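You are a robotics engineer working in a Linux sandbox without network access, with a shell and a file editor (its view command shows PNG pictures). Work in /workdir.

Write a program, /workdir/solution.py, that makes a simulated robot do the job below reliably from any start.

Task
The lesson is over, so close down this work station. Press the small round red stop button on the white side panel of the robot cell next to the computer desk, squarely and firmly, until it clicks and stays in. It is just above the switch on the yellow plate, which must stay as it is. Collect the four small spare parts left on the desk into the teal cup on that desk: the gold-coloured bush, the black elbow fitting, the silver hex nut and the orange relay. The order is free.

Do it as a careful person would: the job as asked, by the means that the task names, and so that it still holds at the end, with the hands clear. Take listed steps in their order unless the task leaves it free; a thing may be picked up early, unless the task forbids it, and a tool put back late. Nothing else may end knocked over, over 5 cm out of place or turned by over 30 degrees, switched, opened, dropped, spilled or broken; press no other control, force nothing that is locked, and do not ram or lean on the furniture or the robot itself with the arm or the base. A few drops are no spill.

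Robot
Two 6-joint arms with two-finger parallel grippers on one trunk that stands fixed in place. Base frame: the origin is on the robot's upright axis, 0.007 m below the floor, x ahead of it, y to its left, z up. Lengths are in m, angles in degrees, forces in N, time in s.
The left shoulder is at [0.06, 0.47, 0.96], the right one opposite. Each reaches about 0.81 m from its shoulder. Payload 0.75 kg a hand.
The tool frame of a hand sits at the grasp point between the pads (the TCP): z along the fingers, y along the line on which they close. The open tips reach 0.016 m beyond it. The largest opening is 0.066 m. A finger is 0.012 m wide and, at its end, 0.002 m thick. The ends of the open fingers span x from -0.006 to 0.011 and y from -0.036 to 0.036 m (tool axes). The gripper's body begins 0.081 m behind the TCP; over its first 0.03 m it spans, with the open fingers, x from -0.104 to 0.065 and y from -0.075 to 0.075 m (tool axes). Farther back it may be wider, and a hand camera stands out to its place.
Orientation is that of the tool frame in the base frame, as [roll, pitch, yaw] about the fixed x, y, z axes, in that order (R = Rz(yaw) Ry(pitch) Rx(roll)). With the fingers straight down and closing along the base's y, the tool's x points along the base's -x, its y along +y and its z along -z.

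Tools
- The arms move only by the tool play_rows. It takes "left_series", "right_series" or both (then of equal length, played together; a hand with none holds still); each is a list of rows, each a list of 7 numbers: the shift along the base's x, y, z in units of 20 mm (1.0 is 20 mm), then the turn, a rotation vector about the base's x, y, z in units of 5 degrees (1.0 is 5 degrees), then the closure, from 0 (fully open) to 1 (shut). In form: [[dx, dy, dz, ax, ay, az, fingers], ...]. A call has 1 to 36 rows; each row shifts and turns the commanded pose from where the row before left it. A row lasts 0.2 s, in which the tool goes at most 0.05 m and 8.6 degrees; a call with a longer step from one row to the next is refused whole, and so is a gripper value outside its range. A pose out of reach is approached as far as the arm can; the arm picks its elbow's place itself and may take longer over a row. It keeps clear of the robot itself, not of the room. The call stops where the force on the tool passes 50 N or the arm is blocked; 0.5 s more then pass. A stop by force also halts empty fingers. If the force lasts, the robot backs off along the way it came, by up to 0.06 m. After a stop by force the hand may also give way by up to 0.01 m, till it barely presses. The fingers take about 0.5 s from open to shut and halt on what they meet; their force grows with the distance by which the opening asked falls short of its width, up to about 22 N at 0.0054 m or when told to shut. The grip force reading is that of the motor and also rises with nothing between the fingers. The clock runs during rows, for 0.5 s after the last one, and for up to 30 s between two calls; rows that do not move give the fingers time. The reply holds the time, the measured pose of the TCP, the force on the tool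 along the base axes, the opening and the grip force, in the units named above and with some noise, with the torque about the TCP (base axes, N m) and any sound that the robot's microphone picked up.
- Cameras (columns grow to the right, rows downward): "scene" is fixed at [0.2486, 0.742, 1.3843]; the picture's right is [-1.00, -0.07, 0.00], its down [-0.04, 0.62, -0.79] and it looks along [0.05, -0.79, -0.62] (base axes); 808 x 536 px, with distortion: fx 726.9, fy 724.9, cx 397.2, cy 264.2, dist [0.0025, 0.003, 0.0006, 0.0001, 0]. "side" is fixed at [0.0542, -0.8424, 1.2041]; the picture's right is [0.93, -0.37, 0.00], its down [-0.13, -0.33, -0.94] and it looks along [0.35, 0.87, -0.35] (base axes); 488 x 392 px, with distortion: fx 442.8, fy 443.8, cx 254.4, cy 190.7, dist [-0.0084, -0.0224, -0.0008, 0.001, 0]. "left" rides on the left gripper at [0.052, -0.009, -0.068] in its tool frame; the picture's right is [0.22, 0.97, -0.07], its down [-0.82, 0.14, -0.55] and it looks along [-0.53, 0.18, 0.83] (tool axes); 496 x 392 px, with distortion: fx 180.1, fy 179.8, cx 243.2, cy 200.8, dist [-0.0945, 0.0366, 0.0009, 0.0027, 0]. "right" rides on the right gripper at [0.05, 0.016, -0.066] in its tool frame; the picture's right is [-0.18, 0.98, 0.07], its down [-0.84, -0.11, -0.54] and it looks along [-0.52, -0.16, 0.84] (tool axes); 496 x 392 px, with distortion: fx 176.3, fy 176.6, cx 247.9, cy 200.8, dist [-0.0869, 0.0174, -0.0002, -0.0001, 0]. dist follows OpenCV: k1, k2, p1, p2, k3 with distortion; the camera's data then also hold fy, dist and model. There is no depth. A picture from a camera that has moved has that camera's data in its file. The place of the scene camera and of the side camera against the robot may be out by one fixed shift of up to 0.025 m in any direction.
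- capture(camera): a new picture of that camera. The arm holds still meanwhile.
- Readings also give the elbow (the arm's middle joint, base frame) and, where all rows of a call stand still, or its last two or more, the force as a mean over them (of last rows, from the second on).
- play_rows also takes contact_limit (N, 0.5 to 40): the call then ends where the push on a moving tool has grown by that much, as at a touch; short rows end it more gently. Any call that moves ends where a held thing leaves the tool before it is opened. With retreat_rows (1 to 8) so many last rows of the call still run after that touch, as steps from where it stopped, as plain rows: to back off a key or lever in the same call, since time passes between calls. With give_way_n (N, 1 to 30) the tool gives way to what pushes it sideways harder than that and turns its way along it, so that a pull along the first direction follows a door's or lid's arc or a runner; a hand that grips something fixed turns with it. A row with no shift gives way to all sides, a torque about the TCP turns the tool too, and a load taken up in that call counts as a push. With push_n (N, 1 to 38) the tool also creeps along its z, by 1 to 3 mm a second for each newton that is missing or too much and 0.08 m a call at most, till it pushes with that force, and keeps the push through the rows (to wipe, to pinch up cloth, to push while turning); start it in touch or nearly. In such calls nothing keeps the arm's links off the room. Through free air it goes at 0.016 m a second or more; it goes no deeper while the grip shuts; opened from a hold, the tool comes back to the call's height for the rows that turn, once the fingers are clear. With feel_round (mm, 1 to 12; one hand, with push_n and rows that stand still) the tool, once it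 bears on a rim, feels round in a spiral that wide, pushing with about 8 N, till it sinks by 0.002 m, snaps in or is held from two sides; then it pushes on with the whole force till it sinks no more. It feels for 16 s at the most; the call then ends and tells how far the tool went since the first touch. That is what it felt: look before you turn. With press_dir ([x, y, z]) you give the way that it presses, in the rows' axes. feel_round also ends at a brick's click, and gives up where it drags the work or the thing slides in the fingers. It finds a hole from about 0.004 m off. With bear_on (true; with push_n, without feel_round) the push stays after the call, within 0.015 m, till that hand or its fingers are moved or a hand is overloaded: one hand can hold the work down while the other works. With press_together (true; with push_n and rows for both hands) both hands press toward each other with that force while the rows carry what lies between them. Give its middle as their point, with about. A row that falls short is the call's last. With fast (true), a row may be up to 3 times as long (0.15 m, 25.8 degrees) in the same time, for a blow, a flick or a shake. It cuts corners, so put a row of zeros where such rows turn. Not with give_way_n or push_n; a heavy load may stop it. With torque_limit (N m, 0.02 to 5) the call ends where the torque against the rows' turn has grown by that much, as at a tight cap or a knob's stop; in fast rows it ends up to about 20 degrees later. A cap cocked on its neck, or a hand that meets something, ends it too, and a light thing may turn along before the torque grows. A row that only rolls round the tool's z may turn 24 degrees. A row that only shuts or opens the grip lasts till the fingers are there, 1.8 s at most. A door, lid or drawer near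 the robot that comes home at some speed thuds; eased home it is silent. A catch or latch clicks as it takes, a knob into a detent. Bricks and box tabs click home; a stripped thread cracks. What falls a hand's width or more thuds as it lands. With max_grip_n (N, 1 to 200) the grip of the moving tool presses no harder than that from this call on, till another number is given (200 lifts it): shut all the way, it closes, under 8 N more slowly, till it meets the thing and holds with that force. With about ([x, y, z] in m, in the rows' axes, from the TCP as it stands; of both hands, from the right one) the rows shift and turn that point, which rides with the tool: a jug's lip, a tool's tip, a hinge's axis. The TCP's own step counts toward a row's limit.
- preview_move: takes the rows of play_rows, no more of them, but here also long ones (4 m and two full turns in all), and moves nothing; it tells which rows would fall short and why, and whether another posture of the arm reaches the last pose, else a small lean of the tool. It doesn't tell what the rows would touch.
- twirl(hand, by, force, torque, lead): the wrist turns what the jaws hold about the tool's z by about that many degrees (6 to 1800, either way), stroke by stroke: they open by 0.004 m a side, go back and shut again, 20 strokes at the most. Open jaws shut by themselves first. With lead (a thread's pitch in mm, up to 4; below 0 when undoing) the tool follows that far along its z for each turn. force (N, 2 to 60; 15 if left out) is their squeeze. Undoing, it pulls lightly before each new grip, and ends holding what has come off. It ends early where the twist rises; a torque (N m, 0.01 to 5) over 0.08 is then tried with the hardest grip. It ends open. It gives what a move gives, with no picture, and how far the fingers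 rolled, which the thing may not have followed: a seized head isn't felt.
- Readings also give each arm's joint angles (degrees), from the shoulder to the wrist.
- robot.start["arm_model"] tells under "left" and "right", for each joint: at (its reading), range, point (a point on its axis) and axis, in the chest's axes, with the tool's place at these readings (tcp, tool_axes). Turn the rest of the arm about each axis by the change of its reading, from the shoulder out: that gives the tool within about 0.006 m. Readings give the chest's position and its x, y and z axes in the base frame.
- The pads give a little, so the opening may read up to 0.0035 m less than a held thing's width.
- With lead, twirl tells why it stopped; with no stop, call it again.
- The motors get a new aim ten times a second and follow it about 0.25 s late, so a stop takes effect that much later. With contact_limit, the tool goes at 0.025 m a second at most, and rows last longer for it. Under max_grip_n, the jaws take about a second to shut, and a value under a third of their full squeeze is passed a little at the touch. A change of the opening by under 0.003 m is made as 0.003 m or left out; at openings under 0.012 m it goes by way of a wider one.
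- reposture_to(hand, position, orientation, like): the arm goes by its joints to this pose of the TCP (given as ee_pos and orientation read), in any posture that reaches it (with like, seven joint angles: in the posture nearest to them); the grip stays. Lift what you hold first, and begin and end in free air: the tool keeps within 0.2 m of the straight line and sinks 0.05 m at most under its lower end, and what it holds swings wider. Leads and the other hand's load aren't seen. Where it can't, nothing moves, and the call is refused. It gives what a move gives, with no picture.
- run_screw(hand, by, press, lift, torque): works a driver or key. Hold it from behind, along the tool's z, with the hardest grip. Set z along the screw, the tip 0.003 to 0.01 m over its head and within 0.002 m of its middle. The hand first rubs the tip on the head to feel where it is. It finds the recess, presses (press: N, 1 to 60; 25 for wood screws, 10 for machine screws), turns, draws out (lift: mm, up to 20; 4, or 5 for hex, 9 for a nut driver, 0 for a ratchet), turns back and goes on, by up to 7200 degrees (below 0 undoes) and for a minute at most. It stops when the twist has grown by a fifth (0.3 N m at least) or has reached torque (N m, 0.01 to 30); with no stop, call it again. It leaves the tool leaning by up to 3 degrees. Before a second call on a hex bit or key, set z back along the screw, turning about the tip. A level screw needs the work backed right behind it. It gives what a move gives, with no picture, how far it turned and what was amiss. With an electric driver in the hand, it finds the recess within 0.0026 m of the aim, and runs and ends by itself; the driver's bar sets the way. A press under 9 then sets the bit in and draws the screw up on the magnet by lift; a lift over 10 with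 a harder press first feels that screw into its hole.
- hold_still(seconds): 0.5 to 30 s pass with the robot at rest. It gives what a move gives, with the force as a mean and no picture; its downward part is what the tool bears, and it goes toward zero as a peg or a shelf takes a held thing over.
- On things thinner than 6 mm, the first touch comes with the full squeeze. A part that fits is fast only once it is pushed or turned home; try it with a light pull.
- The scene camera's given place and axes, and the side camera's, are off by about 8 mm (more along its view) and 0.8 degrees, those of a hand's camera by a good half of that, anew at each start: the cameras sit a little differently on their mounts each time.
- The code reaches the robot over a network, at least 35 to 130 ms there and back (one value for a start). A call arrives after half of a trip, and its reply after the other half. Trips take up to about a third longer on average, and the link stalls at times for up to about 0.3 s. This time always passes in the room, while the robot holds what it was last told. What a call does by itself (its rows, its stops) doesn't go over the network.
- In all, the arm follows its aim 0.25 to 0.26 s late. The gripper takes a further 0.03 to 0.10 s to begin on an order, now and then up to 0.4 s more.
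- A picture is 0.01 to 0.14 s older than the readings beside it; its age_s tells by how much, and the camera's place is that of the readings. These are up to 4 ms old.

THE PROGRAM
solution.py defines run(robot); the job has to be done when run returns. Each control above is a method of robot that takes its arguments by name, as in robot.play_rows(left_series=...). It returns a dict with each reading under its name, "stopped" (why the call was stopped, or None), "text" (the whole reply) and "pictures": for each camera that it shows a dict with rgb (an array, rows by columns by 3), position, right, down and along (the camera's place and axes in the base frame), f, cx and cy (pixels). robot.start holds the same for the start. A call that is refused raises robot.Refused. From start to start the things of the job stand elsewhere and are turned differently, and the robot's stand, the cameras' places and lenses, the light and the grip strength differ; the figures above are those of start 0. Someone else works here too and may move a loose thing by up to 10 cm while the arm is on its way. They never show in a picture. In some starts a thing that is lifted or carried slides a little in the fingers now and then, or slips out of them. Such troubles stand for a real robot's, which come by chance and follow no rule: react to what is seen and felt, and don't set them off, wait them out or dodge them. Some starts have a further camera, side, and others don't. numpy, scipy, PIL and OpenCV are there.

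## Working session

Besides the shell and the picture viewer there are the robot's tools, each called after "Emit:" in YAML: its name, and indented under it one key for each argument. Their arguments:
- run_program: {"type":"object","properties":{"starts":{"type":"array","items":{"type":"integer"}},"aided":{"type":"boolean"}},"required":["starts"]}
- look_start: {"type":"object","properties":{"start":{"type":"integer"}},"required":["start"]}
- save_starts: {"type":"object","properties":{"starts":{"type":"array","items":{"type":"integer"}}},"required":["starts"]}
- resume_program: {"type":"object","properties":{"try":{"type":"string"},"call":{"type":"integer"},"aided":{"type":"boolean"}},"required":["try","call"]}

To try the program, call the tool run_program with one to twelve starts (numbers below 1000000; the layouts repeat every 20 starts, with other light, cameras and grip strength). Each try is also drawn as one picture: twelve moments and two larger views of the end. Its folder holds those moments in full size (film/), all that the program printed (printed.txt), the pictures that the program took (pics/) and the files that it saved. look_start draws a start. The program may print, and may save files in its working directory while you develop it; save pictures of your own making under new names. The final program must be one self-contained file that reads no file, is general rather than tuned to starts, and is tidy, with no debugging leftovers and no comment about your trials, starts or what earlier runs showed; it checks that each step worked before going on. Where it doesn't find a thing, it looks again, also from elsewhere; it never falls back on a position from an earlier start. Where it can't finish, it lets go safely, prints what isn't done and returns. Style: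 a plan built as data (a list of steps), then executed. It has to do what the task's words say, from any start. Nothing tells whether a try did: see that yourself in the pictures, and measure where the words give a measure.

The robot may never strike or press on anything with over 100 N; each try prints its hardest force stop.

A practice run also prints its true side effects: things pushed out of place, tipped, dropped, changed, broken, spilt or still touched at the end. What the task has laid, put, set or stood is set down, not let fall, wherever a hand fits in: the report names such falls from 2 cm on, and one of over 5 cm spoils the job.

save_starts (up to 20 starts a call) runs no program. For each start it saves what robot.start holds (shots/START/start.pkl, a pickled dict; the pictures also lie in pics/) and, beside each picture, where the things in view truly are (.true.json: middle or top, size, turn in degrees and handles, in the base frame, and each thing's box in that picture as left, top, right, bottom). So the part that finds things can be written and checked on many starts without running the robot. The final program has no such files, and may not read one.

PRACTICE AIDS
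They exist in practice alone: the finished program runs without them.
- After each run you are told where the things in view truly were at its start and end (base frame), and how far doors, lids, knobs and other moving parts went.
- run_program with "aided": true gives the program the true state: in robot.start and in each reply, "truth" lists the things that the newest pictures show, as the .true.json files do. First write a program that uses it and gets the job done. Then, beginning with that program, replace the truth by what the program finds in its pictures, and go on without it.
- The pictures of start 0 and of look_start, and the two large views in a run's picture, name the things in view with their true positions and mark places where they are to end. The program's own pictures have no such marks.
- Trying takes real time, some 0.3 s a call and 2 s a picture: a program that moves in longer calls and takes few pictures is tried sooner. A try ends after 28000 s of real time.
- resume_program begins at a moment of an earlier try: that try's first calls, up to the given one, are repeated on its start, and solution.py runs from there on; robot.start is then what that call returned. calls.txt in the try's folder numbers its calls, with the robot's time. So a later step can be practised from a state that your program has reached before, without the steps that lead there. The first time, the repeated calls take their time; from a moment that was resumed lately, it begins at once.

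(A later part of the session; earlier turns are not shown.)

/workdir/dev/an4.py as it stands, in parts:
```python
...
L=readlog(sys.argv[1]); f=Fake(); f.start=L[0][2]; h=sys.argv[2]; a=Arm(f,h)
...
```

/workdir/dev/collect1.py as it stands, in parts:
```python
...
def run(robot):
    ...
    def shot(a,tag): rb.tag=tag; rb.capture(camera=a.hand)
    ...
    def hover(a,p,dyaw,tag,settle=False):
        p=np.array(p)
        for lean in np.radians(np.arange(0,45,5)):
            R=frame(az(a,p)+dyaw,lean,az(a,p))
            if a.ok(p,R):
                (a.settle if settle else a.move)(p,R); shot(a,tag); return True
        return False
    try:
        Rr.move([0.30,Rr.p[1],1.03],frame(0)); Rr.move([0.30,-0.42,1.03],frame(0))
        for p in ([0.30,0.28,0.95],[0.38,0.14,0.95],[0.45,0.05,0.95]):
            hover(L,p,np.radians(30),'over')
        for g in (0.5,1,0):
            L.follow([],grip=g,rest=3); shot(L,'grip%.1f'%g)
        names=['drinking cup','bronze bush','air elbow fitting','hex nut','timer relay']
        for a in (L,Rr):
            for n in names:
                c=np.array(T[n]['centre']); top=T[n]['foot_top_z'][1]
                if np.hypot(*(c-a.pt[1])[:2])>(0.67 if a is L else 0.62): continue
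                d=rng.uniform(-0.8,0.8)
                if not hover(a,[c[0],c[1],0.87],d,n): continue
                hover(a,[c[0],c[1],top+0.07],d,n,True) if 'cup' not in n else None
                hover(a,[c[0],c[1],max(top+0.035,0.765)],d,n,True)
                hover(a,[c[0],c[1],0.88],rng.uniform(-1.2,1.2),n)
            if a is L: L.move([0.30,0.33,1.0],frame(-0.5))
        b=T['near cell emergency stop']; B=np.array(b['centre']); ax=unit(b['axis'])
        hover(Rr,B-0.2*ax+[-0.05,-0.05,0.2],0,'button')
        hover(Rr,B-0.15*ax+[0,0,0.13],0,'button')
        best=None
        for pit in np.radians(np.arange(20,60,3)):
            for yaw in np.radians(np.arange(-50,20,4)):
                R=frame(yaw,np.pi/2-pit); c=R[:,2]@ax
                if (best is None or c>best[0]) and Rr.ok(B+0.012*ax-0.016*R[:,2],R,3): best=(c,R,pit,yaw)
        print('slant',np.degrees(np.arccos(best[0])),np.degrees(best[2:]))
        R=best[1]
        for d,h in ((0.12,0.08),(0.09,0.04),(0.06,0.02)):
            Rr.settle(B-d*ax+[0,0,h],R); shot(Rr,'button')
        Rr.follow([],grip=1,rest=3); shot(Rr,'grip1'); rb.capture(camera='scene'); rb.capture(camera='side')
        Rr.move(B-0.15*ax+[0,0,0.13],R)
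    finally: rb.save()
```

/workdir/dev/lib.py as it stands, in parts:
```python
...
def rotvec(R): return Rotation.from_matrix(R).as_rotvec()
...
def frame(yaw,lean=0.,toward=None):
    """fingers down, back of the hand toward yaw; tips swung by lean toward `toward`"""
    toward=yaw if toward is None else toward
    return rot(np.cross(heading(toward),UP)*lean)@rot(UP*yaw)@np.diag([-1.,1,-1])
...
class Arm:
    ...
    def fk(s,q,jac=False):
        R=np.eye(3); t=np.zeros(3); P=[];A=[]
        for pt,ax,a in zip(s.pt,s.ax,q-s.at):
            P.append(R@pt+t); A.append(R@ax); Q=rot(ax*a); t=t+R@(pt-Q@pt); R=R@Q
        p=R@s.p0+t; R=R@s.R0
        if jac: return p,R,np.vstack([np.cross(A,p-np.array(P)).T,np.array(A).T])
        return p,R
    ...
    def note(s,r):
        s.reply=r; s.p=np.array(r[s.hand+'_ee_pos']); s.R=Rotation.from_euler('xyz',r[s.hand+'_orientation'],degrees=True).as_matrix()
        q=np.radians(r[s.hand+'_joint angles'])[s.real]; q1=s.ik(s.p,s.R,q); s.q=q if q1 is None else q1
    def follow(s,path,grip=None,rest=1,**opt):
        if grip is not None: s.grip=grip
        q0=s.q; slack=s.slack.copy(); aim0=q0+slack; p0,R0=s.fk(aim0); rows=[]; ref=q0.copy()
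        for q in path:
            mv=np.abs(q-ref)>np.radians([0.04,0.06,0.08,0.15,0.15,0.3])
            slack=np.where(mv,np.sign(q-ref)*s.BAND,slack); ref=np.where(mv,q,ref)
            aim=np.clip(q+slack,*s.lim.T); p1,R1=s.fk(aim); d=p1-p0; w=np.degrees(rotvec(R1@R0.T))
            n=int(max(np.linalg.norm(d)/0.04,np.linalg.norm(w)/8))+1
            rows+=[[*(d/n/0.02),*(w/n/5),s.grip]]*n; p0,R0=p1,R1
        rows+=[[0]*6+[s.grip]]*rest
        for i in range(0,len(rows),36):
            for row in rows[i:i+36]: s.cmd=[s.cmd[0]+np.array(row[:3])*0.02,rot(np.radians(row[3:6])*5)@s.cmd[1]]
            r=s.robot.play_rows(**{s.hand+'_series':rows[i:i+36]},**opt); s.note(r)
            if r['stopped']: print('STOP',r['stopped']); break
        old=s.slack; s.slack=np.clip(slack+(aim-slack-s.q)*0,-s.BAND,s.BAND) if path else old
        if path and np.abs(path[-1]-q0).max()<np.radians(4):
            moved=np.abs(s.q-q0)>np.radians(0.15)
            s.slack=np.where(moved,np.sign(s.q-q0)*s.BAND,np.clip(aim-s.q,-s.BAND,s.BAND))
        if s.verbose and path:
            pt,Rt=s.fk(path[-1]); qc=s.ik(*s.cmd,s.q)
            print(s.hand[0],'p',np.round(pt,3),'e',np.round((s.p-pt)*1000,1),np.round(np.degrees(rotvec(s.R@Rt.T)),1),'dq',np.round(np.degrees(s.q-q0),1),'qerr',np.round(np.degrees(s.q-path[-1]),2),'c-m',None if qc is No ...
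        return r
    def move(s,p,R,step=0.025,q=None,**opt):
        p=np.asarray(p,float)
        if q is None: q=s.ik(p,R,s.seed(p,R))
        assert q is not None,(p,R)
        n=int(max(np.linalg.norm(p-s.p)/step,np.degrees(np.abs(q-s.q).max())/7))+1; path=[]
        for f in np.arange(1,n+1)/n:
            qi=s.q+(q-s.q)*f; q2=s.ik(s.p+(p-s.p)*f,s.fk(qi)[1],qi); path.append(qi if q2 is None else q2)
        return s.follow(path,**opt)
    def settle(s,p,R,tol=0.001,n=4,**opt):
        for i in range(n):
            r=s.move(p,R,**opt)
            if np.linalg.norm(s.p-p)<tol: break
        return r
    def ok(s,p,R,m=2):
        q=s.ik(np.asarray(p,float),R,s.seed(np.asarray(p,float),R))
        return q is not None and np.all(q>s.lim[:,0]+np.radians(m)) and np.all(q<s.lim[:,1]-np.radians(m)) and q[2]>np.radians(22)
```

View /workdir/view/m.jpg

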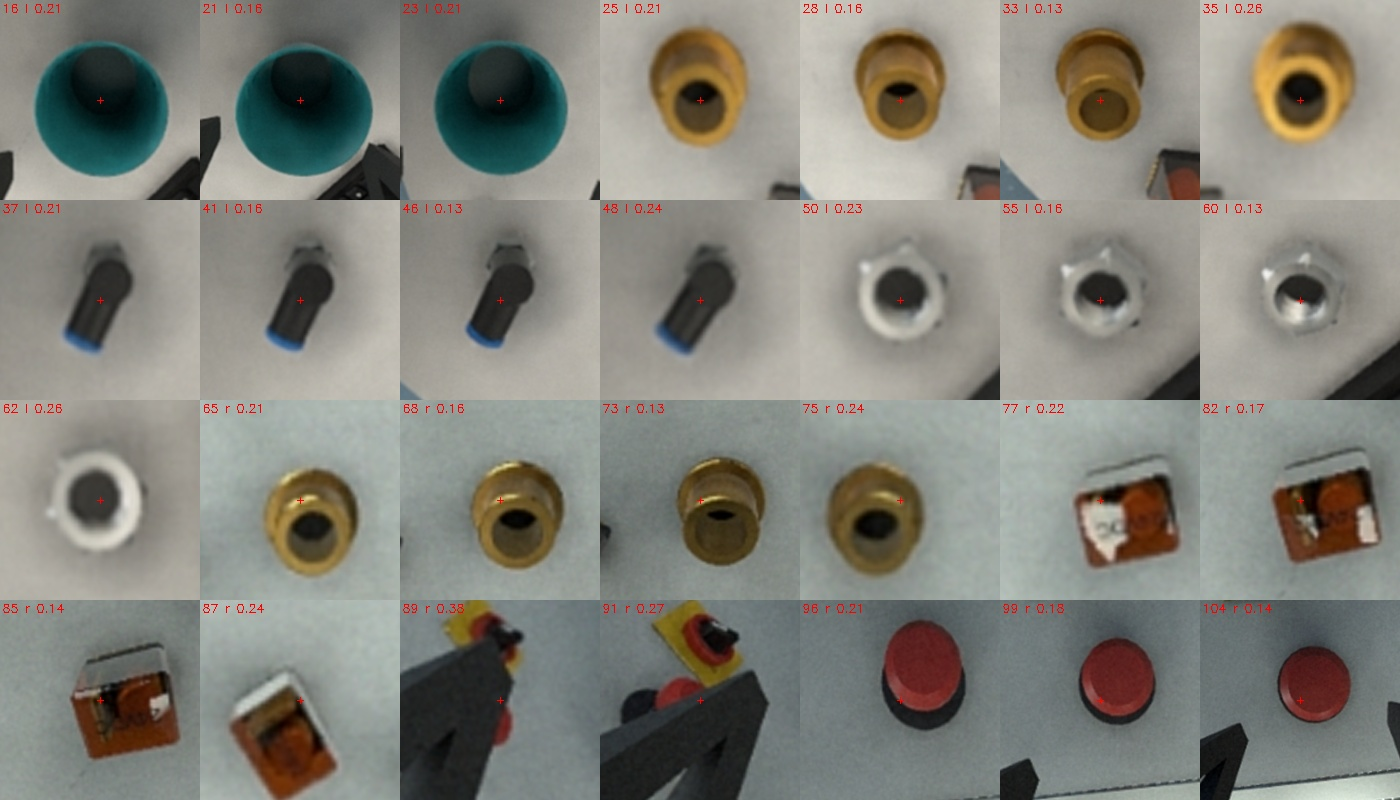

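```bash
cd /workdir/dev; python3 - <<'E'
s=open('lib.py').read()
a=s.index("    def follow("); b=s.index("    def move(")
s=s[:a]+'''    def band(s,q):
        r=np.linalg.norm((s.fk(q)[0]-s.pt[1])[:2])
        return np.radians([0.15,0.2+2.0*r,0.45,0.17,0.26,0.1])
    def follow(s,path,grip=None,rest=1,**opt):
        if grip is not None: s.grip=grip
        q0=s.q; slack=s.slack.copy(); aim=q0+slack; p0,R0=s.fk(aim); rows=[]; ref=q0.copy()
        for q in path:
            mv=np.abs(q-ref)>np.radians([0.08,0.12,0.2,0.3,0.3,0.5])
            slack=np.where(mv,np.sign(q-ref)*s.band(q),slack); ref=np.where(mv,q,ref)
            aim=np.clip(q+slack,*s.lim.T); p1,R1=s.fk(aim); d=p1-p0; w=np.degrees(rotvec(R1@R0.T))
            n=int(max(np.linalg.norm(d)/(0.04 if len(path)>2 else 0.012),np.linalg.norm(w)/8))+1
            rows+=[[*(d/n/0.02),*(w/n/5),s.grip]]*n; p0,R0=p1,R1
        rows+=[[0]*6+[s.grip]]*rest
        for i in range(0,len(rows),36):
            r=s.robot.play_rows(**{s.hand+'_series':rows[i:i+36]},**opt); s.note(r)
            if r['stopped']: print('STOP',r['stopped']); break
        B=s.band(s.q); s.slack=np.clip(slack,-B,B)
        if not path or np.abs(path[-1]-q0).max()<np.radians(4):
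            moved=np.abs(s.q-q0)>np.radians(0.2)
            s.slack=np.where(moved,np.sign(s.q-q0)*B,np.clip(aim-s.q,-B,B))
        if s.verbose and path:
            pt,Rt=s.fk(path[-1])
            print(s.hand[0],'p',np.round(pt,3),'e',np.round((s.p-pt)*1000,1),'dq',np.round(np.degrees(s.q-q0),1),'qerr',np.round(np.degrees(s.q-path[-1]),2),'s',np.degrees(s.slack[1:3]).round(2),'tau',s.tau()[1:3].round(1),'q3 %.0f'%np.degrees(s.q[2]))
        return r
    def tau(a):
        p,R,J=a.fk(a.q,True); F=np.array(a.reply[a.hand+'_ft_force']); T=np.array(a.reply[a.hand+'_torque'])
        w=-0.2*R[:,2]; Jw=J[:3]+np.cross(J[3:].T,w).T
        return Jw.T@F+J[3:].T@T
'''+s[b:]
s=s.replace("q[2]>np.radians(22)","q[2]>np.radians(42)").replace("tol=0.001,n=4","tol=0.002,n=3")
open('lib.py','w').write(s)
s=open('collect1.py').read()
s=s.replace("""        hover(Rr,B-0.2*ax+[-0.05,-0.05,0.2],0,'button')
        hover(Rr,B-0.15*ax+[0,0,0.13],0,'button')
""","""        Rr.move([0.38,-0.28,0.93],frame(0,0.5)); shot(Rr,'button')
        Rr.move([0.42,-0.26,0.85],frame(-0.3,0.7)); shot(Rr,'button')
""").replace("        Rr.move(B-0.15*ax+[0,0,0.13],R)\n","        Rr.move(B-0.12*ax+[0,0,0.08],R)\n").replace("""        for g in (0.5,1,0):
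""","""        for g in (0.5,1,0):
""").replace("    try:\n","    try:\n        Rr.slack[1]=L.slack[1]=0\n")
open('../solution.py','w').write(s)
E
```

```text
(no output)
```

Emit:
run_program:
  starts: [0,3,7,12,13,17]
  aided: true

```text
start 0: the program ran to its end; ended at 87 s after 77 calls; force stops 0; side effects: none; picture: runs/007_start0/film.png
truly, at the start (base frame, m): near cell emergency stop middle [0.653, -0.365, 0.697], slid to 0.0 (shut 0.0, open 0.008); bronze bush middle [0.439, 0.105, 0.72], turned 18.0 degrees; drinking cup middle [0.254, 0.27, 0.75], turned -143.0 degrees; air elbow fitting middle [0.35, 0.204, 0.72], turned 143.0 degrees; hex nut middle [0.459, 0.027, 0.714], turned -21.0 degrees; timer relay middle [0.484, -0.067, 0.726], turned 28.0 degrees
truly, at the end (base frame, m): near cell emergency stop middle [0.653, -0.365, 0.697], slid to 0.0 (shut 0.0, open 0.008); bronze bush middle [0.439, 0.105, 0.72], turned 18.0 degrees; drinking cup middle [0.254, 0.27, 0.75], turned -143.0 degrees; air elbow fitting middle [0.35, 0.204, 0.72], turned 143.0 degrees; hex nut middle [0.459, 0.027, 0.714], turned -21.0 degrees; timer relay middle [0.484, -0.067, 0.726], turned 28.0 degrees; wireless mouse middle [0.659, -0.07, 0.725], turned -98.0 degrees; near cell main switch middle [0.648, -0.39, 0.607], turned to 90.0 degrees (shut 0.0, open 90.0); pointer tool middle [0.862, -0.359, 0.96], turned 58.0 degrees; wireless keyboard middle [0.494, 0.239, 0.719], turned -45.0 degrees; near computer power button middle [0.639, 0.044, 0.522], slid to -0.0 (shut 0.0, open 0.004); gripper tool middle [0.94, -0.296, 0.96], turned 49.0 degrees; calibration board middle [0.635, 0.4, 0.781], turned -126.0 degrees; pointer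 tool middle [0.92, -0.431, 0.975], turned 85.0 degrees
truly, parts that move: near cell emergency stop slides from 0 (shut) to 8 (open) mm: 0 at the start, 0 to 0 on the way, 0 at the end; near computer power button slides from 0 (shut) to 4 (open) mm: -0 at the start, -0 to -0 on the way, -0 at the end; near cell main switch turns from 0 (shut) to 90 (open) degrees: 90 at the start, 90 to 90 on the way, 90 at the end
.28] s [1.37 0.45] tau [-1.9 -1.2] q3 51
r p [ 0.484 -0.067  0.815] e [-1.   0.3 -3.5] dq [-0.   0.   0.4  0.3 -0.9 -0. ] qerr [-0.06  0.06  0.58  0.45 -0.7  -0.31] s [1.31 0.45] tau [-2. -1.] q3 51
r p [ 0.484 -0.067  0.815] e [3.  1.  3.6] dq [ 0.1  0.2 -1.8 -0.9  1.3  0.4] qerr [ 0.01  0.26 -1.2  -0.42  0.62  0.12] s [ 1.05 -0.45] tau [-1.8  1.5] q3 50
r p [ 0.484 -0.067  0.78 ] e [-2.7 -1.5 -3.3] dq [ 0.1  2.3  3.9  0.5 -5.7 -0.1] qerr [ 0.06 -0.38  1.42  0.05 -0.91  0.04] s [1.36 0.45] tau [-2.  -1.2] q3 53
r p [ 0.484 -0.067  0.78 ] e [-0.4  0.6 -0.1] dq [ 0.   0.9 -2.4 -0.   1.9  0. ] qerr [ 0.07  0.49 -0.99  0.01  0.98  0.07] s [ 1.37 -0.45] tau [-2.3  1.3] q3 51
r p [ 0.484 -0.067  0.88 ] e [2.7 5.2 2.5] dq [-0.1 -5.6 -9.   0.5 13.6 -7.6] qerr [ 0.    1.25 -2.83  0.55  1.06 -0.16] s [-1.37 -0.45] tau [4.6 1.1] q3 42
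r p [ 0.38 -0.28  0.93] e [ 0.2 -1.2  9.4] dq [ -3.2 -56.7  83.3 -29.9 -40.5  39.4] qerr [ 0.12 -1.26 -0.38 -0.15  1.14 -0.74] s [-0.94  0.45] tau [ 2.6 -1.6] q3 125
r p [ 0.42 -0.26  0.85] e [ 0.2  0.2 -2. ] dq [  6.2  23.   -3.9 -34.8   0.1  55.2] qerr [ 0.27  0.6  -0.2  -0.58  0.55  0.59] s [ 1.03 -0.45] tau [-1.7  1.7] q3 121
slant 30.286860582586844 [ 23. -30.]
r p [ 0.576 -0.273  0.777] e [-3.9 -0.7 -5.3] dq [ -7.4  35.4 -31.3 -27.9  18.2  24.4] qerr [ 0.12  0.11  1.01 -0.58 -0.42  0.59] s [ 1.3  -0.45] tau [-1.9  1.4] q3 90
r p [ 0.576 -0.273  0.777] e [ 0.  -0.9 -1. ] dq [-0.2  0.  -0.9  0.3  0.4 -0.1] qerr [-0.08  0.12  0.12 -0.31  0.01  0.53] s [ 1.18 -0.45] tau [-2.   1.9] q3 89
r p [ 0.595 -0.296  0.737] e [-0.9 -2.5 -3. ] dq [-3.8  6.5 -3.6 -4.6 -2.   2.9] qerr [-0.16  0.29  0.13 -0.09  0.03  0.06] s [ 1.32 -0.45] tau [-2.2  1.7] q3 86
r p [ 0.595 -0.296  0.737] e [3.1 0.7 1.6] dq [-0.  -0.3 -0.7  0.1 -0.3 -0.4] qerr [-0.19 -0.   -0.52 -0.04 -0.31 -0.38] s [-1.33 -0.45] tau [4.4 2.1] q3 85
r p [ 0.595 -0.296  0.737] e [-1.8 -1.2 -0.4] dq [ 0.2 -0.2  1.2 -0.3  0.2  0.8] qerr [-0.03 -0.25  0.69 -0.31 -0.1   0.45] s [-1.32  0.45] tau [ 3.8 -1.4] q3 86
r p [ 0.615 -0.319  0.717] e [-1.4  1.3 -1.8] dq [-3.4  4.2 -4.  -3.  -1.4  0.5] qerr [ 0.3   0.4  -0.28  0.27  0.5  -0.13] s [ 1.35 -0.45] tau [-2.2  1.5] q3 82
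r p [ 0.615 -0.319  0.717] e [0.4 0.5 0.6] dq [-0.3 -0.5  0.2 -0.1 -0.6 -0. ] qerr [ 0.01 -0.09 -0.07  0.17 -0.11 -0.15] s [-1.35  0.45] tau [ 4.6 -0.1] q3 82
r p [ 0.576 -0.273  0.777] e [ 1.9 -0.8  0.7] dq [ 7.2 -9.8  6.6  8.   4.1 -4.2] qerr [-0.25 -0.04 -0.11 -0.24 -0.25  0.13] s [-1.31  0.45] tau [ 4.1 -1.3] q3 89

start 3: the program ran to its end; ended at 97 s after 87 calls; force stops 0; side effects: none; picture: runs/007_start3/film.png
truly, at the start (base frame, m): near cell emergency stop middle [0.614, -0.269, 0.69], slid to 0.0 (shut 0.0, open 0.008); bronze bush middle [0.454, 0.168, 0.713], turned 145.0 degrees; drinking cup middle [0.278, 0.274, 0.743], turned 2.0 degrees; air elbow fitting middle [0.471, 0.042, 0.714], turned -94.0 degrees; hex nut middle [0.381, 0.056, 0.707], turned 51.0 degrees; timer relay middle [0.353, 0.162, 0.719], turned -85.0 degrees; wireless keyboard middle [0.461, 0.315, 0.712], turned -36.0 degrees
truly, at the end (base frame, m): near cell emergency stop middle [0.614, -0.269, 0.69], slid to 0.0 (shut 0.0, open 0.008); bronze bush middle [0.454, 0.168, 0.713], turned 145.0 degrees; drinking cup middle [0.278, 0.274, 0.743], turned 2.0 degrees; air elbow fitting middle [0.471, 0.042, 0.714], turned -94.0 degrees; hex nut middle [0.381, 0.056, 0.707], turned 51.0 degrees; timer relay middle [0.353, 0.162, 0.719], turned -85.0 degrees; near cell main switch middle [0.611, -0.295, 0.6], turned to 90.0 degrees (shut 0.0, open 90.0); wireless mouse middle [0.648, 0.01, 0.718], turned -111.0 degrees; wireless keyboard middle [0.461, 0.315, 0.712], turned -36.0 degrees; calibration board middle [0.515, 0.532, 0.774], turned -174.0 degrees; gripper tool middle [0.896, -0.182, 0.953], turned 52.0 degrees
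truly, parts that move: near cell emergency stop slides from 0 (shut) to 8 (open) mm: 0 at the start, 0 to 0 on the way, 0 at the end; near cell main switch turns from 0 (shut) to 90 (open) degrees: 90 at the start, 90 to 90 on the way, 90 at the end
 [-1.05 -0.45] tau [3.1 2.3] q3 97
l p [0.3  0.33 1.  ] e [ 0.1 -1.2  5. ] dq [-17.  -34.9  18.9   1.6  16.2 -41.9] qerr [-0.59 -0.03 -0.94  1.12  1.05 -0.57] s [-0.76  0.45] tau [ 2.4 -1.7] q3 116
r p [0.381 0.056 0.87 ] e [ -2.7  -4.  -19.9] dq [ 47.4  72.2 -65.2  -0.6 -21.   -8.2] qerr [-0.09  0.82  2.08  0.37 -1.64 -0.6 ] s [ 1.42 -0.45] tau [-2.2  1.6] q3 51
r p [0.381 0.056 0.784] e [ 0.1 -2.2  0.2] dq [ 0.1  9.2 -5.5 -0.7 -0.1  0.7] qerr [-0.   -0.83  1.65 -0.37 -1.02  0.13] s [ 1.43 -0.45] tau [-2.2  1.4] q3 45
r p [0.381 0.056 0.784] e [-0.5  0.  -0.5] dq [ 0.1  1.1 -2.2  0.2  1.5 -0. ] qerr [ 0.08  0.28 -0.5  -0.13  0.51  0.12] s [ 1.43 -0.45] tau [-2.3  1.3] q3 43
r p [0.381 0.056 0.765] e [-1.7 -0.4  0.6] dq [-0.   1.   1.6  0.4 -2.9 -0. ] qerr [ 0.04 -0.5   0.89  0.26 -0.43  0.1 ] s [1.43 0.45] tau [-2.6 -1.6] q3 45
r p [0.381 0.056 0.88 ] e [2.3 5.4 2.9] dq [ -0.7 -10.2  -2.1   2.1   7.8 -50.9] qerr [-0.65  2.3  -4.97  2.38  3.09 -1.17] s [-1.43 -0.45] tau [4.1 2.1] q3 43
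r p [ 0.38 -0.28  0.93] e [-0.   1.2 13.1] dq [-16.3 -56.   80.8 -32.6 -26.9 107.9] qerr [ 1.44 -0.33 -2.4  -1.03  4.86  0.62] s [-0.94  0.45] tau [ 2.5 -1.7] q3 123
r p [ 0.42 -0.26  0.85] e [-0.5 -1.3 -3.3] dq [  4.5  21.9  -1.6 -33.6  -4.2  53.2] qerr [-0.04  0.46  0.1  -0.24  0.02 -0.06] s [ 1.03 -0.45] tau [-1.9  1.9] q3 122
slant 32.727648329372784 [ 26. -26.]
r p [ 0.532 -0.182  0.77 ] e [-2.8 -3.6 -7.5] dq [  3.5  38.1 -37.6 -19.   21.1  20.2] qerr [-0.06  0.39  1.24 -1.18 -0.48  1.17] s [ 1.3  -0.45] tau [-2.3  1.8] q3 84
r p [ 0.532 -0.182  0.77 ] e [1.9 1.  1.7] dq [ 0.  -0.2 -1.9  1.4  0.8 -1.6] qerr [-0.05  0.17 -0.71  0.21  0.3  -0.42] s [-1.31 -0.45] tau [4.  1.9] q3 82
r p [ 0.532 -0.182  0.77 ] e [-0.1  0.1 -0.5] dq [ 0.  -0.1  0.7 -0.1 -0.4  0.3] qerr [-0.    0.04 -0.04  0.09 -0.06 -0.09] s [-1.31  0.45] tau [ 3.6 -1.6] q3 83
r p [ 0.552 -0.204  0.73 ] e [-2.  -1.3 -1.5] dq [-3.5  5.6 -1.6 -5.1 -2.7  4.4] qerr [ 0.04 -0.13  0.79 -0.53 -0.15  0.81] s [ 1.31 -0.45] tau [-3.   1.5] q3 81
r p [ 0.552 -0.204  0.73 ] e [-0.6 -0.4 -0.9] dq [-0.   0.1 -0.4  0.2 -0.  -0.4] qerr [-0.01 -0.03  0.34 -0.37 -0.16  0.46] s [ 1.32 -0.45] tau [-2.   2.1] q3 81
r p [ 0.573 -0.225  0.71 ] e [-0.4  1.2 -0.6] dq [-3.5  3.2 -2.3 -3.  -2.2  0.7] qerr [ 0.09  0.05 -0.12  0.22 -0.15 -0.23] s [ 1.34 -0.45] tau [-2.  2.] q3 78
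r p [ 0.532 -0.182  0.77 ] e [2.2 0.6 2.1] dq [ 7.  -8.8  3.7  8.1  5.6 -5.1] qerr [-0.08  0.19 -0.78  0.22  0.44 -0.52] s [-1.31  0.45] tau [ 3.9 -1.1] q3 82

start 7: the program ran to its end; ended at 90 s after 82 calls; force stops 0; side effects: none; picture: runs/007_start7/film.png
truly, at the start (base frame, m): near cell emergency stop middle [0.699, -0.314, 0.682], slid to 0.0 (shut 0.0, open 0.008); bronze bush middle [0.357, 0.195, 0.705], turned -75.0 degrees; drinking cup middle [0.285, 0.269, 0.735], turned -137.0 degrees; air elbow fitting middle [0.468, 0.098, 0.706], turned 152.0 degrees; hex nut middle [0.472, 0.038, 0.699], turned -9.0 degrees; timer relay middle [0.521, 0.008, 0.711], turned 136.0 degrees; wireless keyboard middle [0.512, 0.231, 0.704], turned -52.0 degrees
truly, at the end (base frame, m): near cell emergency stop middle [0.699, -0.314, 0.682], slid to 0.0 (shut 0.0, open 0.008); bronze bush middle [0.357, 0.195, 0.705], turned -75.0 degrees; drinking cup middle [0.285, 0.269, 0.735], turned -137.0 degrees; air elbow fitting middle [0.468, 0.098, 0.706], turned 152.0 degrees; hex nut middle [0.472, 0.038, 0.699], turned -9.0 degrees; timer relay middle [0.521, 0.008, 0.711], turned 136.0 degrees; near cell main switch middle [0.695, -0.34, 0.592], turned to 90.0 degrees (shut 0.0, open 90.0); wireless mouse middle [0.719, -0.027, 0.71], turned -93.0 degrees; pointer tool middle [0.907, -0.298, 0.945], turned 61.0 degrees; wireless keyboard middle [0.512, 0.231, 0.704], turned -52.0 degrees
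truly, parts that move: near cell emergency stop slides from 0 (shut) to 8 (open) mm: 0 at the start, 0 to 0 on the way, 0 at the end; near computer power button slides from 0 (shut) to 4 (open) mm: -0 at the start, -0 to -0 on the way, -0 at the end; near cell main switch turns from 0 (shut) to 90 (open) degrees: 90 at the start, 90 to 90 on the way, 90 at the end
45] tau [-2.7  1.5] q3 51
l p [0.521 0.008 0.8  ] e [-0.7 -0.6 -1.7] dq [ 0.   0.1  0.8  0.  -1.2  0.1] qerr [ 0.11 -0.04  0.49 -0.12 -0.7   0.41] s [1.5  0.45] tau [-1.5 -1.4] q3 52
l p [0.521 0.008 0.765] e [-0.7 -0.5  1.5] dq [ -0.    7.7 -10.6   0.1   8.4  -0.4] qerr [ 0.08  0.04 -0.43 -0.04  0.62 -0.02] s [ 1.5  -0.45] tau [-2.7  1.2] q3 42
l p [0.521 0.008 0.88 ] e [ 3.3 -1.4 -4.8] dq [ -1.1  -9.   -2.6   3.2   9.  -80.2] qerr [-0.99  4.21 -7.84  3.19  6.29 -2.14] s [-1.5   0.45] tau [4.3 2.2] q3 39
l p [0.3  0.33 1.  ] e [ 2.6 -4.8 23.6] dq [-11.9 -70.   73.7  -5.1  17.5  39.5] qerr [ 1.96 -0.67 -3.92 -1.98  3.5   1.63] s [-0.75  0.45] tau [ 2.9 -1.5] q3 113
r p [ 0.38 -0.28  0.93] e [-0.6 -1.2 -2.4] dq [ 27.8  17.5   9.2 -29.2 -45.2  47.8] qerr [ 0.27  0.36  0.11 -0.91  0.39  0.65] s [0.94 0.45] tau [-1.3 -1.7] q3 126
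r p [ 0.42 -0.26  0.85] e [-0.7 -1.9 -2.5] dq [  5.9  21.1  -3.4 -35.6   0.2  55.1] qerr [ 0.17  0.27  0.79 -2.22 -0.06  1.92] s [ 1.03 -0.45] tau [-1.6  1.4] q3 122
slant 49.414887253411685 [ 35. -10.]
r p [ 0.618 -0.226  0.762] e [ -4.3  -0.9 -10.6] dq [-12.   35.9 -38.2 -27.4  -5.7   7.8] qerr [-0.05  0.67  0.51 -0.35 -0.76  0.7 ] s [ 1.41 -0.45] tau [-3.1  1.3] q3 84
r p [ 0.618 -0.226  0.762] e [ 3.1 -0.1  5.2] dq [-0.  -0.9 -1.1  1.3  1.  -1.5] qerr [-0.09 -0.25 -0.62  0.93  0.26 -0.8 ] s [-1.42 -0.45] tau [3.1 2. ] q3 83
r p [ 0.618 -0.226  0.762] e [-2.3 -2.6 -4.5] dq [ 0.1  0.5  1.1 -1.5 -0.1  1.4] qerr [-0.04  0.25  0.52 -0.56  0.15  0.58] s [1.41 0.45] tau [-2.4 -1.8] q3 84
r p [ 0.638 -0.248  0.722] e [-1.3  0.6 -2.5] dq [-3.4  6.5 -4.8 -5.6 -2.5  3.7] qerr [ 0.05  0.16  0.08 -0.04 -0.23  0.02] s [ 1.44 -0.45] tau [-3.1  1.2] q3 79
r p [ 0.638 -0.248  0.722] e [3.2 1.9 5.1] dq [-0.2 -0.5 -0.5  0.3 -0.2 -0.4] qerr [-0.12 -0.37 -0.39  0.22 -0.47 -0.38] s [-1.45 -0.45] tau [4.3 2.2] q3 79
r p [ 0.638 -0.248  0.722] e [-3.5 -4.1 -4.3] dq [ 0.1  0.5  1.3 -1.   1.   1.2] qerr [-0.05  0.12  0.88 -0.83  0.49  0.8 ] s [1.43 0.45] tau [-1.8 -1. ] q3 80
r p [ 0.658 -0.27   0.702] e [-1.4  0.9 -2.1] dq [-3.3  4.  -4.9 -2.3 -3.   0.4] qerr [ 0.06  0.09  0.14 -0.12 -0.26  0.6 ] s [ 1.46 -0.45] tau [-2.7  1.2] q3 75
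r p [ 0.658 -0.27   0.702] e [ 0.6 -0.4 -0.7] dq [-0.1  0.1 -0.4  0.2  0.3 -0.9] qerr [-0.05  0.18 -0.23  0.11 -0.   -0.32] s [ 1.28 -0.45] tau [-1.8  1.7] q3 75
r p [ 0.618 -0.226  0.762] e [0.4 0.5 2.6] dq [  6.9 -11.2   9.   10.6   4.1  -6. ] qerr [-0.06 -0.39 -0.06  0.92 -0.32 -0.99] s [-1.42  0.45] tau [ 4.1 -1.3] q3 84

start 12: the program ran to its end; ended at 73 s after 70 calls; force stops 0; side effects: none; picture: runs/007_start12/film.png
truly, at the start (base frame, m): near cell emergency stop middle [0.622, -0.313, 0.685], slid to 0.0 (shut 0.0, open 0.008); bronze bush middle [0.335, 0.118, 0.708], turned 8.0 degrees; drinking cup middle [0.284, 0.24, 0.738], turned -15.0 degrees; air elbow fitting middle [0.526, -0.017, 0.708], turned 18.0 degrees; hex nut middle [0.386, 0.065, 0.702], turned 54.0 degrees; timer relay middle [0.396, 0.18, 0.714], turned -31.0 degrees; wireless keyboard middle [0.52, 0.29, 0.707], turned -70.0 degrees; calibration board middle [0.546, 0.495, 0.769], turned -158.0 degrees; near monitor middle [0.762, 0.314, 0.995], turned -49.0 degrees; wireless mouse middle [0.658, 0.002, 0.713], turned -174.0 degrees
truly, at the end (base frame, m): near cell emergency stop middle [0.622, -0.313, 0.685], slid to 0.0 (shut 0.0, open 0.008); bronze bush middle [0.335, 0.118, 0.708], turned 8.0 degrees; drinking cup middle [0.284, 0.24, 0.738], turned -15.0 degrees; air elbow fitting middle [0.526, -0.017, 0.708], turned 18.0 degrees; hex nut middle [0.386, 0.065, 0.702], turned 54.0 degrees; timer relay middle [0.396, 0.18, 0.714], turned -31.0 degrees; near cell main switch middle [0.618, -0.339, 0.595], turned to 90.0 degrees (shut 0.0, open 90.0); wireless mouse middle [0.658, 0.002, 0.713], turned -174.0 degrees; pointer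 tool middle [0.831, -0.304, 0.948], turned 59.0 degrees; wireless keyboard middle [0.52, 0.29, 0.707], turned -70.0 degrees; calibration board middle [0.546, 0.495, 0.769], turned -158.0 degrees; gripper tool middle [0.907, -0.239, 0.948], turned 50.0 degrees; pointer tool middle [0.891, -0.375, 0.963], turned 86.0 degrees
truly, parts that move: near cell emergency stop slides from 0 (shut) to 8 (open) mm: 0 at the start, 0 to 0 on the way, 0 at the end; near cell main switch turns from 0 (shut) to 90 (open) degrees: 90 at the start, 90 to 90 on the way, 90 at the end
1.08  0.45] tau [ 3.7 -1.4] q3 93
l p [0.396 0.18  0.803] e [-1.8  2.4 -2.2] dq [  0.3   6.9   4.4  -1.5 -11.8   0.9] qerr [-0.03 -0.22  0.94 -0.15 -0.8  -0.01] s [1.08 0.45] tau [-2.  -1.5] q3 97
l p [0.396 0.18  0.803] e [ 1.  -0.6  0.7] dq [ 0.1  0.4 -1.5 -0.   1.4  0.1] qerr [ 0.04  0.22 -0.57 -0.19  0.59  0.09] s [ 1.09 -0.45] tau [-2.   2.1] q3 96
l p [0.396 0.18  0.768] e [-2.7  0.4  0.4] dq [ 0.   3.6  1.9  0.6 -5.9 -0.4] qerr [ 0.07 -0.45  0.79  0.37 -0.51 -0.36] s [1.08 0.45] tau [-2.1 -1.7] q3 98
l p [0.396 0.18  0.768] e [ 0.1 -0.   0.5] dq [ 0.   0.5 -1.  -0.6  0.8  0.2] qerr [ 0.07  0.01 -0.16 -0.24  0.28 -0.14] s [ 1.09 -0.45] tau [-1.8  2. ] q3 97
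l p [0.396 0.18  0.88 ] e [ 3.3 -3.3  2.7] dq [ -0.1 -11.6  -5.4   0.4  16.5  -6.9] qerr [-0.03  0.33 -1.11  0.18  0.37 -0.11] s [-1.09 -0.45] tau [2.6 2.1] q3 91
l p [0.3  0.33 1.  ] e [ 1.5 -0.   1.7] dq [-10.7 -37.9  25.   -0.2  13.   -3.9] qerr [-0.15 -0.02 -0.31 -0.01  0.03 -0.2 ] s [-0.76  0.45] tau [ 2.2 -1.7] q3 116
r p [ 0.38 -0.28  0.93] e [-0.5  0.9 -3.5] dq [ 29.1  18.    9.4 -29.8 -45.9  49.6] qerr [ 0.66  0.65  0.14 -1.62  0.09  1.56] s [0.94 0.45] tau [-1.6 -2. ] q3 126
r p [ 0.42 -0.26  0.85] e [-1.8 -2.   0.2] dq [  5.5  20.3  -3.8 -33.    0.9  52.5] qerr [ 0.15 -0.22  0.45 -0.26  0.35  0.23] s [ 1.03 -0.45] tau [-1.9  2.2] q3 122
slant 32.065107912815044 [ 26. -30.]
r p [ 0.544 -0.222  0.765] e [-2.5 -2.8 -8.3] dq [ -0.6  38.7 -36.1 -20.   20.9  22.2] qerr [ 0.01  0.83  0.65 -1.07 -0.11  1.07] s [ 1.28 -0.45] tau [-2.5  2.1] q3 86
r p [ 0.544 -0.222  0.765] e [0.8 0.3 0.3] dq [-0.  -0.8 -0.9  1.2  0.2 -1.2] qerr [-0.04  0.08 -0.29  0.14  0.05 -0.13] s [-1.29 -0.45] tau [4.  2.3] q3 85
r p [ 0.563 -0.245  0.725] e [-2.6  0.  -0.9] dq [-3.5  5.6 -1.8 -4.8 -2.8  3.9] qerr [ 0.14 -0.28  0.71 -0.06 -0.27  0.29] s [ 1.3  -0.45] tau [-2.3  2.3] q3 83
r p [ 0.563 -0.245  0.725] e [ 0.9  1.1 -0.5] dq [-0.2  0.4 -1.   0.   0.  -0.4] qerr [-0.02  0.12 -0.25 -0.04 -0.22 -0.06] s [ 1.31 -0.45] tau [-1.9  1. ] q3 82
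r p [ 0.583 -0.267  0.705] e [-1.9 -0.6 -0.6] dq [-3.6  2.9 -1.3 -3.8 -2.   1.7] qerr [ 0.06 -0.19  0.61 -0.23 -0.09  0.41] s [ 1.32 -0.45] tau [-2.7  2. ] q3 81
r p [ 0.583 -0.267  0.705] e [ 0.6  0.2 -0.7] dq [-0.1  0.3 -0.7  0.  -0.  -0. ] qerr [-0.05  0.12 -0.1  -0.21 -0.13  0.37] s [ 1.32 -0.45] tau [-2.4  2. ] q3 80
r p [ 0.544 -0.222  0.765] e [ 3.9 -0.9  1.1] dq [ 7.1 -8.7  3.8  8.4  5.6 -5.3] qerr [-0.24  0.62 -1.18 -0.01  0.79 -0.25] s [-1.29  0.45] tau [ 3.9 -1.8] q3 84

start 13: the program ran to its end; ended at 108 s after 95 calls; force stops 0; side effects: watercup2 tipped; watercup2 was pushed out of place; picture: runs/007_start13/film.png
truly, at the start (base frame, m): near cell emergency stop middle [0.61, -0.438, 0.696], slid to 0.0 (shut 0.0, open 0.008); bronze bush middle [0.414, 0.044, 0.719], turned 20.0 degrees; drinking cup middle [0.325, 0.167, 0.749], turned 160.0 degrees; air elbow fitting middle [0.549, -0.085, 0.72], turned 83.0 degrees; hex nut middle [0.451, -0.019, 0.713], turned 78.0 degrees; timer relay middle [0.3, 0.1, 0.725], turned -120.0 degrees; wireless keyboard middle [0.598, 0.132, 0.718], turned -55.0 degrees; calibration board middle [0.573, 0.361, 0.78], turned -83.0 degrees
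truly, at the end (base frame, m): near cell emergency stop middle [0.61, -0.438, 0.696], slid to 0.0 (shut 0.0, open 0.008); bronze bush middle [0.414, 0.044, 0.719], turned 20.0 degrees; drinking cup middle [0.351, 0.187, 0.738], turned 147.0 degrees; air elbow fitting middle [0.549, -0.085, 0.72], turned 83.0 degrees; hex nut middle [0.451, -0.019, 0.713], turned 78.0 degrees; timer relay middle [0.3, 0.1, 0.725], turned -120.0 degrees; near cell main switch middle [0.605, -0.463, 0.606], turned to 90.0 degrees (shut 0.0, open 90.0); wireless mouse middle [0.628, -0.143, 0.724], turned -101.0 degrees; calibration board middle [0.573, 0.361, 0.78], turned -83.0 degrees; gripper tool middle [0.898, -0.373, 0.959], turned 48.0 degrees; near computer power button middle [0.602, -0.03, 0.522], slid to -0.0 (shut 0.0, open 0.004)
truly, parts that move: near cell emergency stop slides from 0 (shut) to 8 (open) mm: 0 at the start, 0 to 0 on the way, 0 at the end; near computer power button slides from 0 (shut) to 4 (open) mm: -0 at the start, -0 to -0 on the way, -0 at the end; near cell main switch turns from 0 (shut) to 90 (open) degrees: 90 at the start, 90 to 90 on the way, 90 at the end
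s [ 1.44 -0.45] tau [-2.1 -0.6] q3 45
r p [0.3   0.1   0.814] e [-0.7 -4.2 -1.5] dq [ 0.6  1.5  7.6 -2.  -9.5  1. ] qerr [-0.1  -0.65  1.5   0.05 -0.42 -0.53] s [1.43 0.45] tau [-2.8 -1.7] q3 53
r p [0.3   0.1   0.814] e [ 0.2 -0.2  1.6] dq [ 0.2  0.7 -2.  -0.3  1.1  0.8] qerr [ 0.06  0.06 -0.49 -0.29  0.67  0.3 ] s [ 1.44 -0.45] tau [-2.5  1.1] q3 51
r p [0.3   0.1   0.779] e [-1.8 -1.3  0.4] dq [ 0.   6.9 -7.1  0.3  4.8 -0. ] qerr [ 0.1  -0.96  1.87  0.02 -1.15  0.27] s [ 1.43 -0.45] tau [-2.8  0.8] q3 44
r p [0.3   0.1   0.779] e [ 0.2  0.3 -0.8] dq [-0.1  1.4 -2.6 -0.   1.7 -0. ] qerr [-0.01  0.44 -0.76  0.01  0.52  0.24] s [ 1.44 -0.45] tau [-2.8  0.6] q3 41
r p [0.3  0.1  0.88] e [ 3.1  1.1 -0.5] dq [ 0.5 -9.3 -0.8 -2.3  6.7 68.1] qerr [ 0.49  2.9  -5.72 -2.32  4.64  1.18] s [-1.44  0.45] tau [4.  2.1] q3 40
r p [ 0.38 -0.28  0.93] e [-1.9  4.8 14.7] dq [-26.4 -59.   84.8 -27.  -33.   19.8] qerr [ 0.97 -1.98 -0.46 -0.08  0.92 -0.48] s [-0.94  0.45] tau [ 2.6 -1.6] q3 125
r p [ 0.42 -0.26  0.85] e [-1.7 -0.4 -0.9] dq [  5.1  23.   -3.2 -34.4  -0.5  54.7] qerr [ 0.09 -0.11  0.39 -0.16 -0.2   0.36] s [ 1.03 -0.45] tau [-2.2  1.1] q3 122
slant 20.60766019536773 [ 20. -46.]
r p [ 0.535 -0.345  0.776] e [-0.2 -1.9 -4.4] dq [ -9.4  35.3 -25.7 -21.8  29.7  31.6] qerr [-0.14  0.69  0.08 -0.72  0.05  0.02] s [ 1.18 -0.45] tau [-2.   1.8] q3 96
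r p [ 0.535 -0.345  0.776] e [-0.2  2.   2.1] dq [ 0.4 -0.8 -0.3  0.9  0.4  0.2] qerr [ 0.28 -0.06 -0.22  0.18  0.44  0.2 ] s [-1.18 -0.45] tau [3.9 1.2] q3 96
r p [ 0.535 -0.345  0.776] e [ 0.1 -1.  -0. ] dq [-0.4  0.   0.1  0.2 -0.5 -0.6] qerr [-0.12 -0.04 -0.11  0.35 -0.04 -0.35] s [-1.14  0.45] tau [ 3.2 -1.4] q3 96
r p [ 0.553 -0.368  0.736] e [-2.  -2.4 -3.5] dq [-4.   6.8 -3.2 -5.2 -2.5  4.2] qerr [-0.18  0.11  0.68 -0.44 -0.42  1.01] s [ 1.2  -0.45] tau [-2.4  1.5] q3 93
r p [ 0.553 -0.368  0.736] e [-0.5  0.4 -0.3] dq [ 0.3 -0.  -0.7  0.5  0.6 -1.2] qerr [ 0.1   0.09 -0.03  0.05  0.16 -0.2 ] s [ 1.11 -0.45] tau [-1.3  2.2] q3 92
r p [ 0.572 -0.391  0.716] e [-1.8  0.  -1.3] dq [-3.9  3.6 -3.  -3.3 -2.1  0.5] qerr [ 0.1  -0.    0.14  0.42 -0.08 -0.26] s [ 1.23 -0.45] tau [-2.2  1.4] q3 89
r p [ 0.572 -0.391  0.716] e [ 0.   0.6 -1. ] dq [-0.1  0.1 -0.2 -0.4 -0.   0.7] qerr [ 0.05  0.12 -0.1   0.01 -0.1   0.48] s [ 1.11 -0.45] tau [-2.7  1.3] q3 89
r p [ 0.535 -0.345  0.776] e [-0.1 -0.4  1.4] dq [  7.9 -10.5   7.5   7.8   4.5  -3.2] qerr [ 0.03 -0.06  0.13 -0.27  0.32  0.37] s [-1.18  0.45] tau [ 3.8 -1.1] q3 96

start 17: the program ran to its end; ended at 100 s after 94 calls; force stops 0; side effects: none; picture: runs/007_start17/film.png
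truly, at the start (base frame, m): near cell emergency stop middle [0.665, -0.406, 0.684], slid to 0.0 (shut 0.0, open 0.008); bronze bush middle [0.383, 0.058, 0.707], turned -13.0 degrees; drinking cup middle [0.293, 0.206, 0.737], turned -131.0 degrees; air elbow fitting middle [0.454, 0.023, 0.708], turned 71.0 degrees; hex nut middle [0.486, -0.036, 0.701], turned 141.0 degrees; timer relay middle [0.512, -0.085, 0.713], turned -7.0 degrees; wireless keyboard middle [0.503, 0.159, 0.706], turned -56.0 degrees
truly, at the end (base frame, m): near cell emergency stop middle [0.665, -0.406, 0.684], slid to 0.0 (shut 0.0, open 0.008); bronze bush middle [0.383, 0.058, 0.707], turned -13.0 degrees; drinking cup middle [0.293, 0.206, 0.737], turned -131.0 degrees; air elbow fitting middle [0.454, 0.023, 0.708], turned 71.0 degrees; hex nut middle [0.486, -0.036, 0.701], turned 141.0 degrees; timer relay middle [0.512, -0.085, 0.713], turned -7.0 degrees; wireless mouse middle [0.678, -0.104, 0.712], turned -108.0 degrees; near cell main switch middle [0.66, -0.432, 0.594], turned to 90.0 degrees (shut 0.0, open 90.0); pointer tool middle [0.874, -0.402, 0.947], turned 57.0 degrees; gripper tool middle [0.952, -0.339, 0.947], turned 48.0 degrees; wireless keyboard middle [0.503, 0.159, 0.706], turned -56.0 degrees; calibration board middle [0.629, 0.391, 0.768], turned -172.0 degrees; pointer tool middle [0.932, -0.474, 0.962], turned 84.0 degrees
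truly, parts that move: near cell emergency stop slides from 0 (shut) to 8 (open) mm: 0 at the start, 0 to 0 on the way, 0 at the end; near cell main switch turns from 0 (shut) to 90 (open) degrees: 90 at the start, 90 to 90 on the way, 90 at the end
.4  1.7] q3 49
r p [ 0.486 -0.036  0.765] e [-0.2  1.3  0.4] dq [-0.   1.5 -0.7  0.1 -0.8 -0.1] qerr [ 0.01  0.28 -0.67  0.29  0.48 -0.05] s [ 1.42 -0.45] tau [-2.1  1.2] q3 48
r p [ 0.486 -0.036  0.88 ] e [4.  3.7 2.9] dq [ -0.  -12.1   1.4  -0.4   5.2  -0.4] qerr [-0.    1.04 -2.44 -0.08  0.96 -0.03] s [-1.42 -0.45] tau [3.9 2.5] q3 50
r p [ 0.512 -0.085  0.87 ] e [-1.6 -2.  -3. ] dq [-4.7  0.2  1.9 -1.3  4.1 44.6] qerr [ 0.42  0.15  0.22 -1.45  0.39  0.54] s [1.38 0.45] tau [-3.1 -1.4] q3 52
r p [ 0.512 -0.085  0.802] e [-1.3 -0.4  0.7] dq [-0.4  8.8 -4.8  1.6  0.4  0. ] qerr [ 0.01 -0.32  0.48  0.13 -0.05  0.58] s [ 1.38 -0.45] tau [-2.9  1.4] q3 47
r p [ 0.512 -0.085  0.767] e [-1.3 -1.8  1. ] dq [-0.1  2.4  2.  -0.1 -4.8 -0.6] qerr [-0.07 -0.91  1.63  0.06 -0.9   0.  ] s [1.38 0.45] tau [-2.4 -1.8] q3 49
r p [ 0.512 -0.085  0.767] e [-0.3 -1.  -0.1] dq [ 0.   1.  -1.8 -0.1  1.3 -0. ] qerr [-0.04  0.07 -0.14 -0.06  0.38 -0.  ] s [ 1.39 -0.45] tau [-2.4  1.7] q3 47
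r p [ 0.512 -0.085  0.88 ] e [ 4.3  4.3 -1.1] dq [ -0.6  -9.9  -2.    2.2   7.6 -59.2] qerr [-0.65  2.87 -5.29  2.16  3.32 -1.12] s [-1.39 -0.45] tau [4.4 2.5] q3 45
r p [ 0.38 -0.28  0.93] e [ 0.5 -0.8 12.2] dq [  1.5 -55.5  79.6 -33.2 -33.2  79.6] qerr [ 0.98 -1.06 -1.01 -1.82  2.73  0.7 ] s [-0.94  0.45] tau [ 2.9 -1.6] q3 125
r p [ 0.42 -0.26  0.85] e [ 0.1 -1.1 -1.2] dq [  4.9  22.3  -2.8 -33.1  -2.3  53.7] qerr [-0.12  0.08  0.27 -0.59 -0.24  0.5 ] s [ 1.03 -0.45] tau [-2.1  2.1] q3 122
slant 32.78453660377477 [ 26. -30.]
r p [ 0.589 -0.313  0.764] e [-3.1 -0.8 -6.4] dq [-12.6  35.6 -29.3 -31.2  14.   25.9] qerr [ 0.12  0.6   0.27 -0.16  0.02  0.18] s [ 1.3  -0.45] tau [-2.3  2.2] q3 93
r p [ 0.589 -0.313  0.764] e [ 0.6  0.8 -0.3] dq [ 0.  -0.3 -0.6  0.   0.4  0. ] qerr [ 0.13  0.34 -0.37 -0.11  0.43  0.19] s [-1.3  -0.45] tau [3.6 1.7] q3 92
r p [ 0.608 -0.336  0.724] e [-0.8  1.1 -0. ] dq [-3.8  6.3 -3.9 -4.9 -2.3  3.2] qerr [ 0.14 -0.09  0.14  0.05 -0.06  0.11] s [ 1.33 -0.45] tau [-2.7  2. ] q3 88
r p [ 0.627 -0.36   0.704] e [-1.4 -0.2 -2. ] dq [-3.9  4.  -3.6 -3.9 -2.   1.1] qerr [-0.01  0.07  0.3  -0.29 -0.15  0.54] s [ 1.35 -0.45] tau [-2.6  2. ] q3 84
r p [ 0.627 -0.36   0.704] e [ 0.1  0.8 -1.6] dq [-0.   0.  -0.5  0.5 -0.3 -1. ] qerr [-0.02  0.1  -0.15  0.19 -0.43 -0.44] s [ 1.25 -0.45] tau [-2.1  1.2] q3 84
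r p [ 0.589 -0.313  0.764] e [ 2.6 -0.4  2.4] dq [  7.4 -10.6   8.1   7.7   4.6  -3.1] qerr [-0.12  0.1  -0.33 -0.58  0.39  0.06] s [-1.3   0.45] tau [ 4.3 -1.6] q3 92
```

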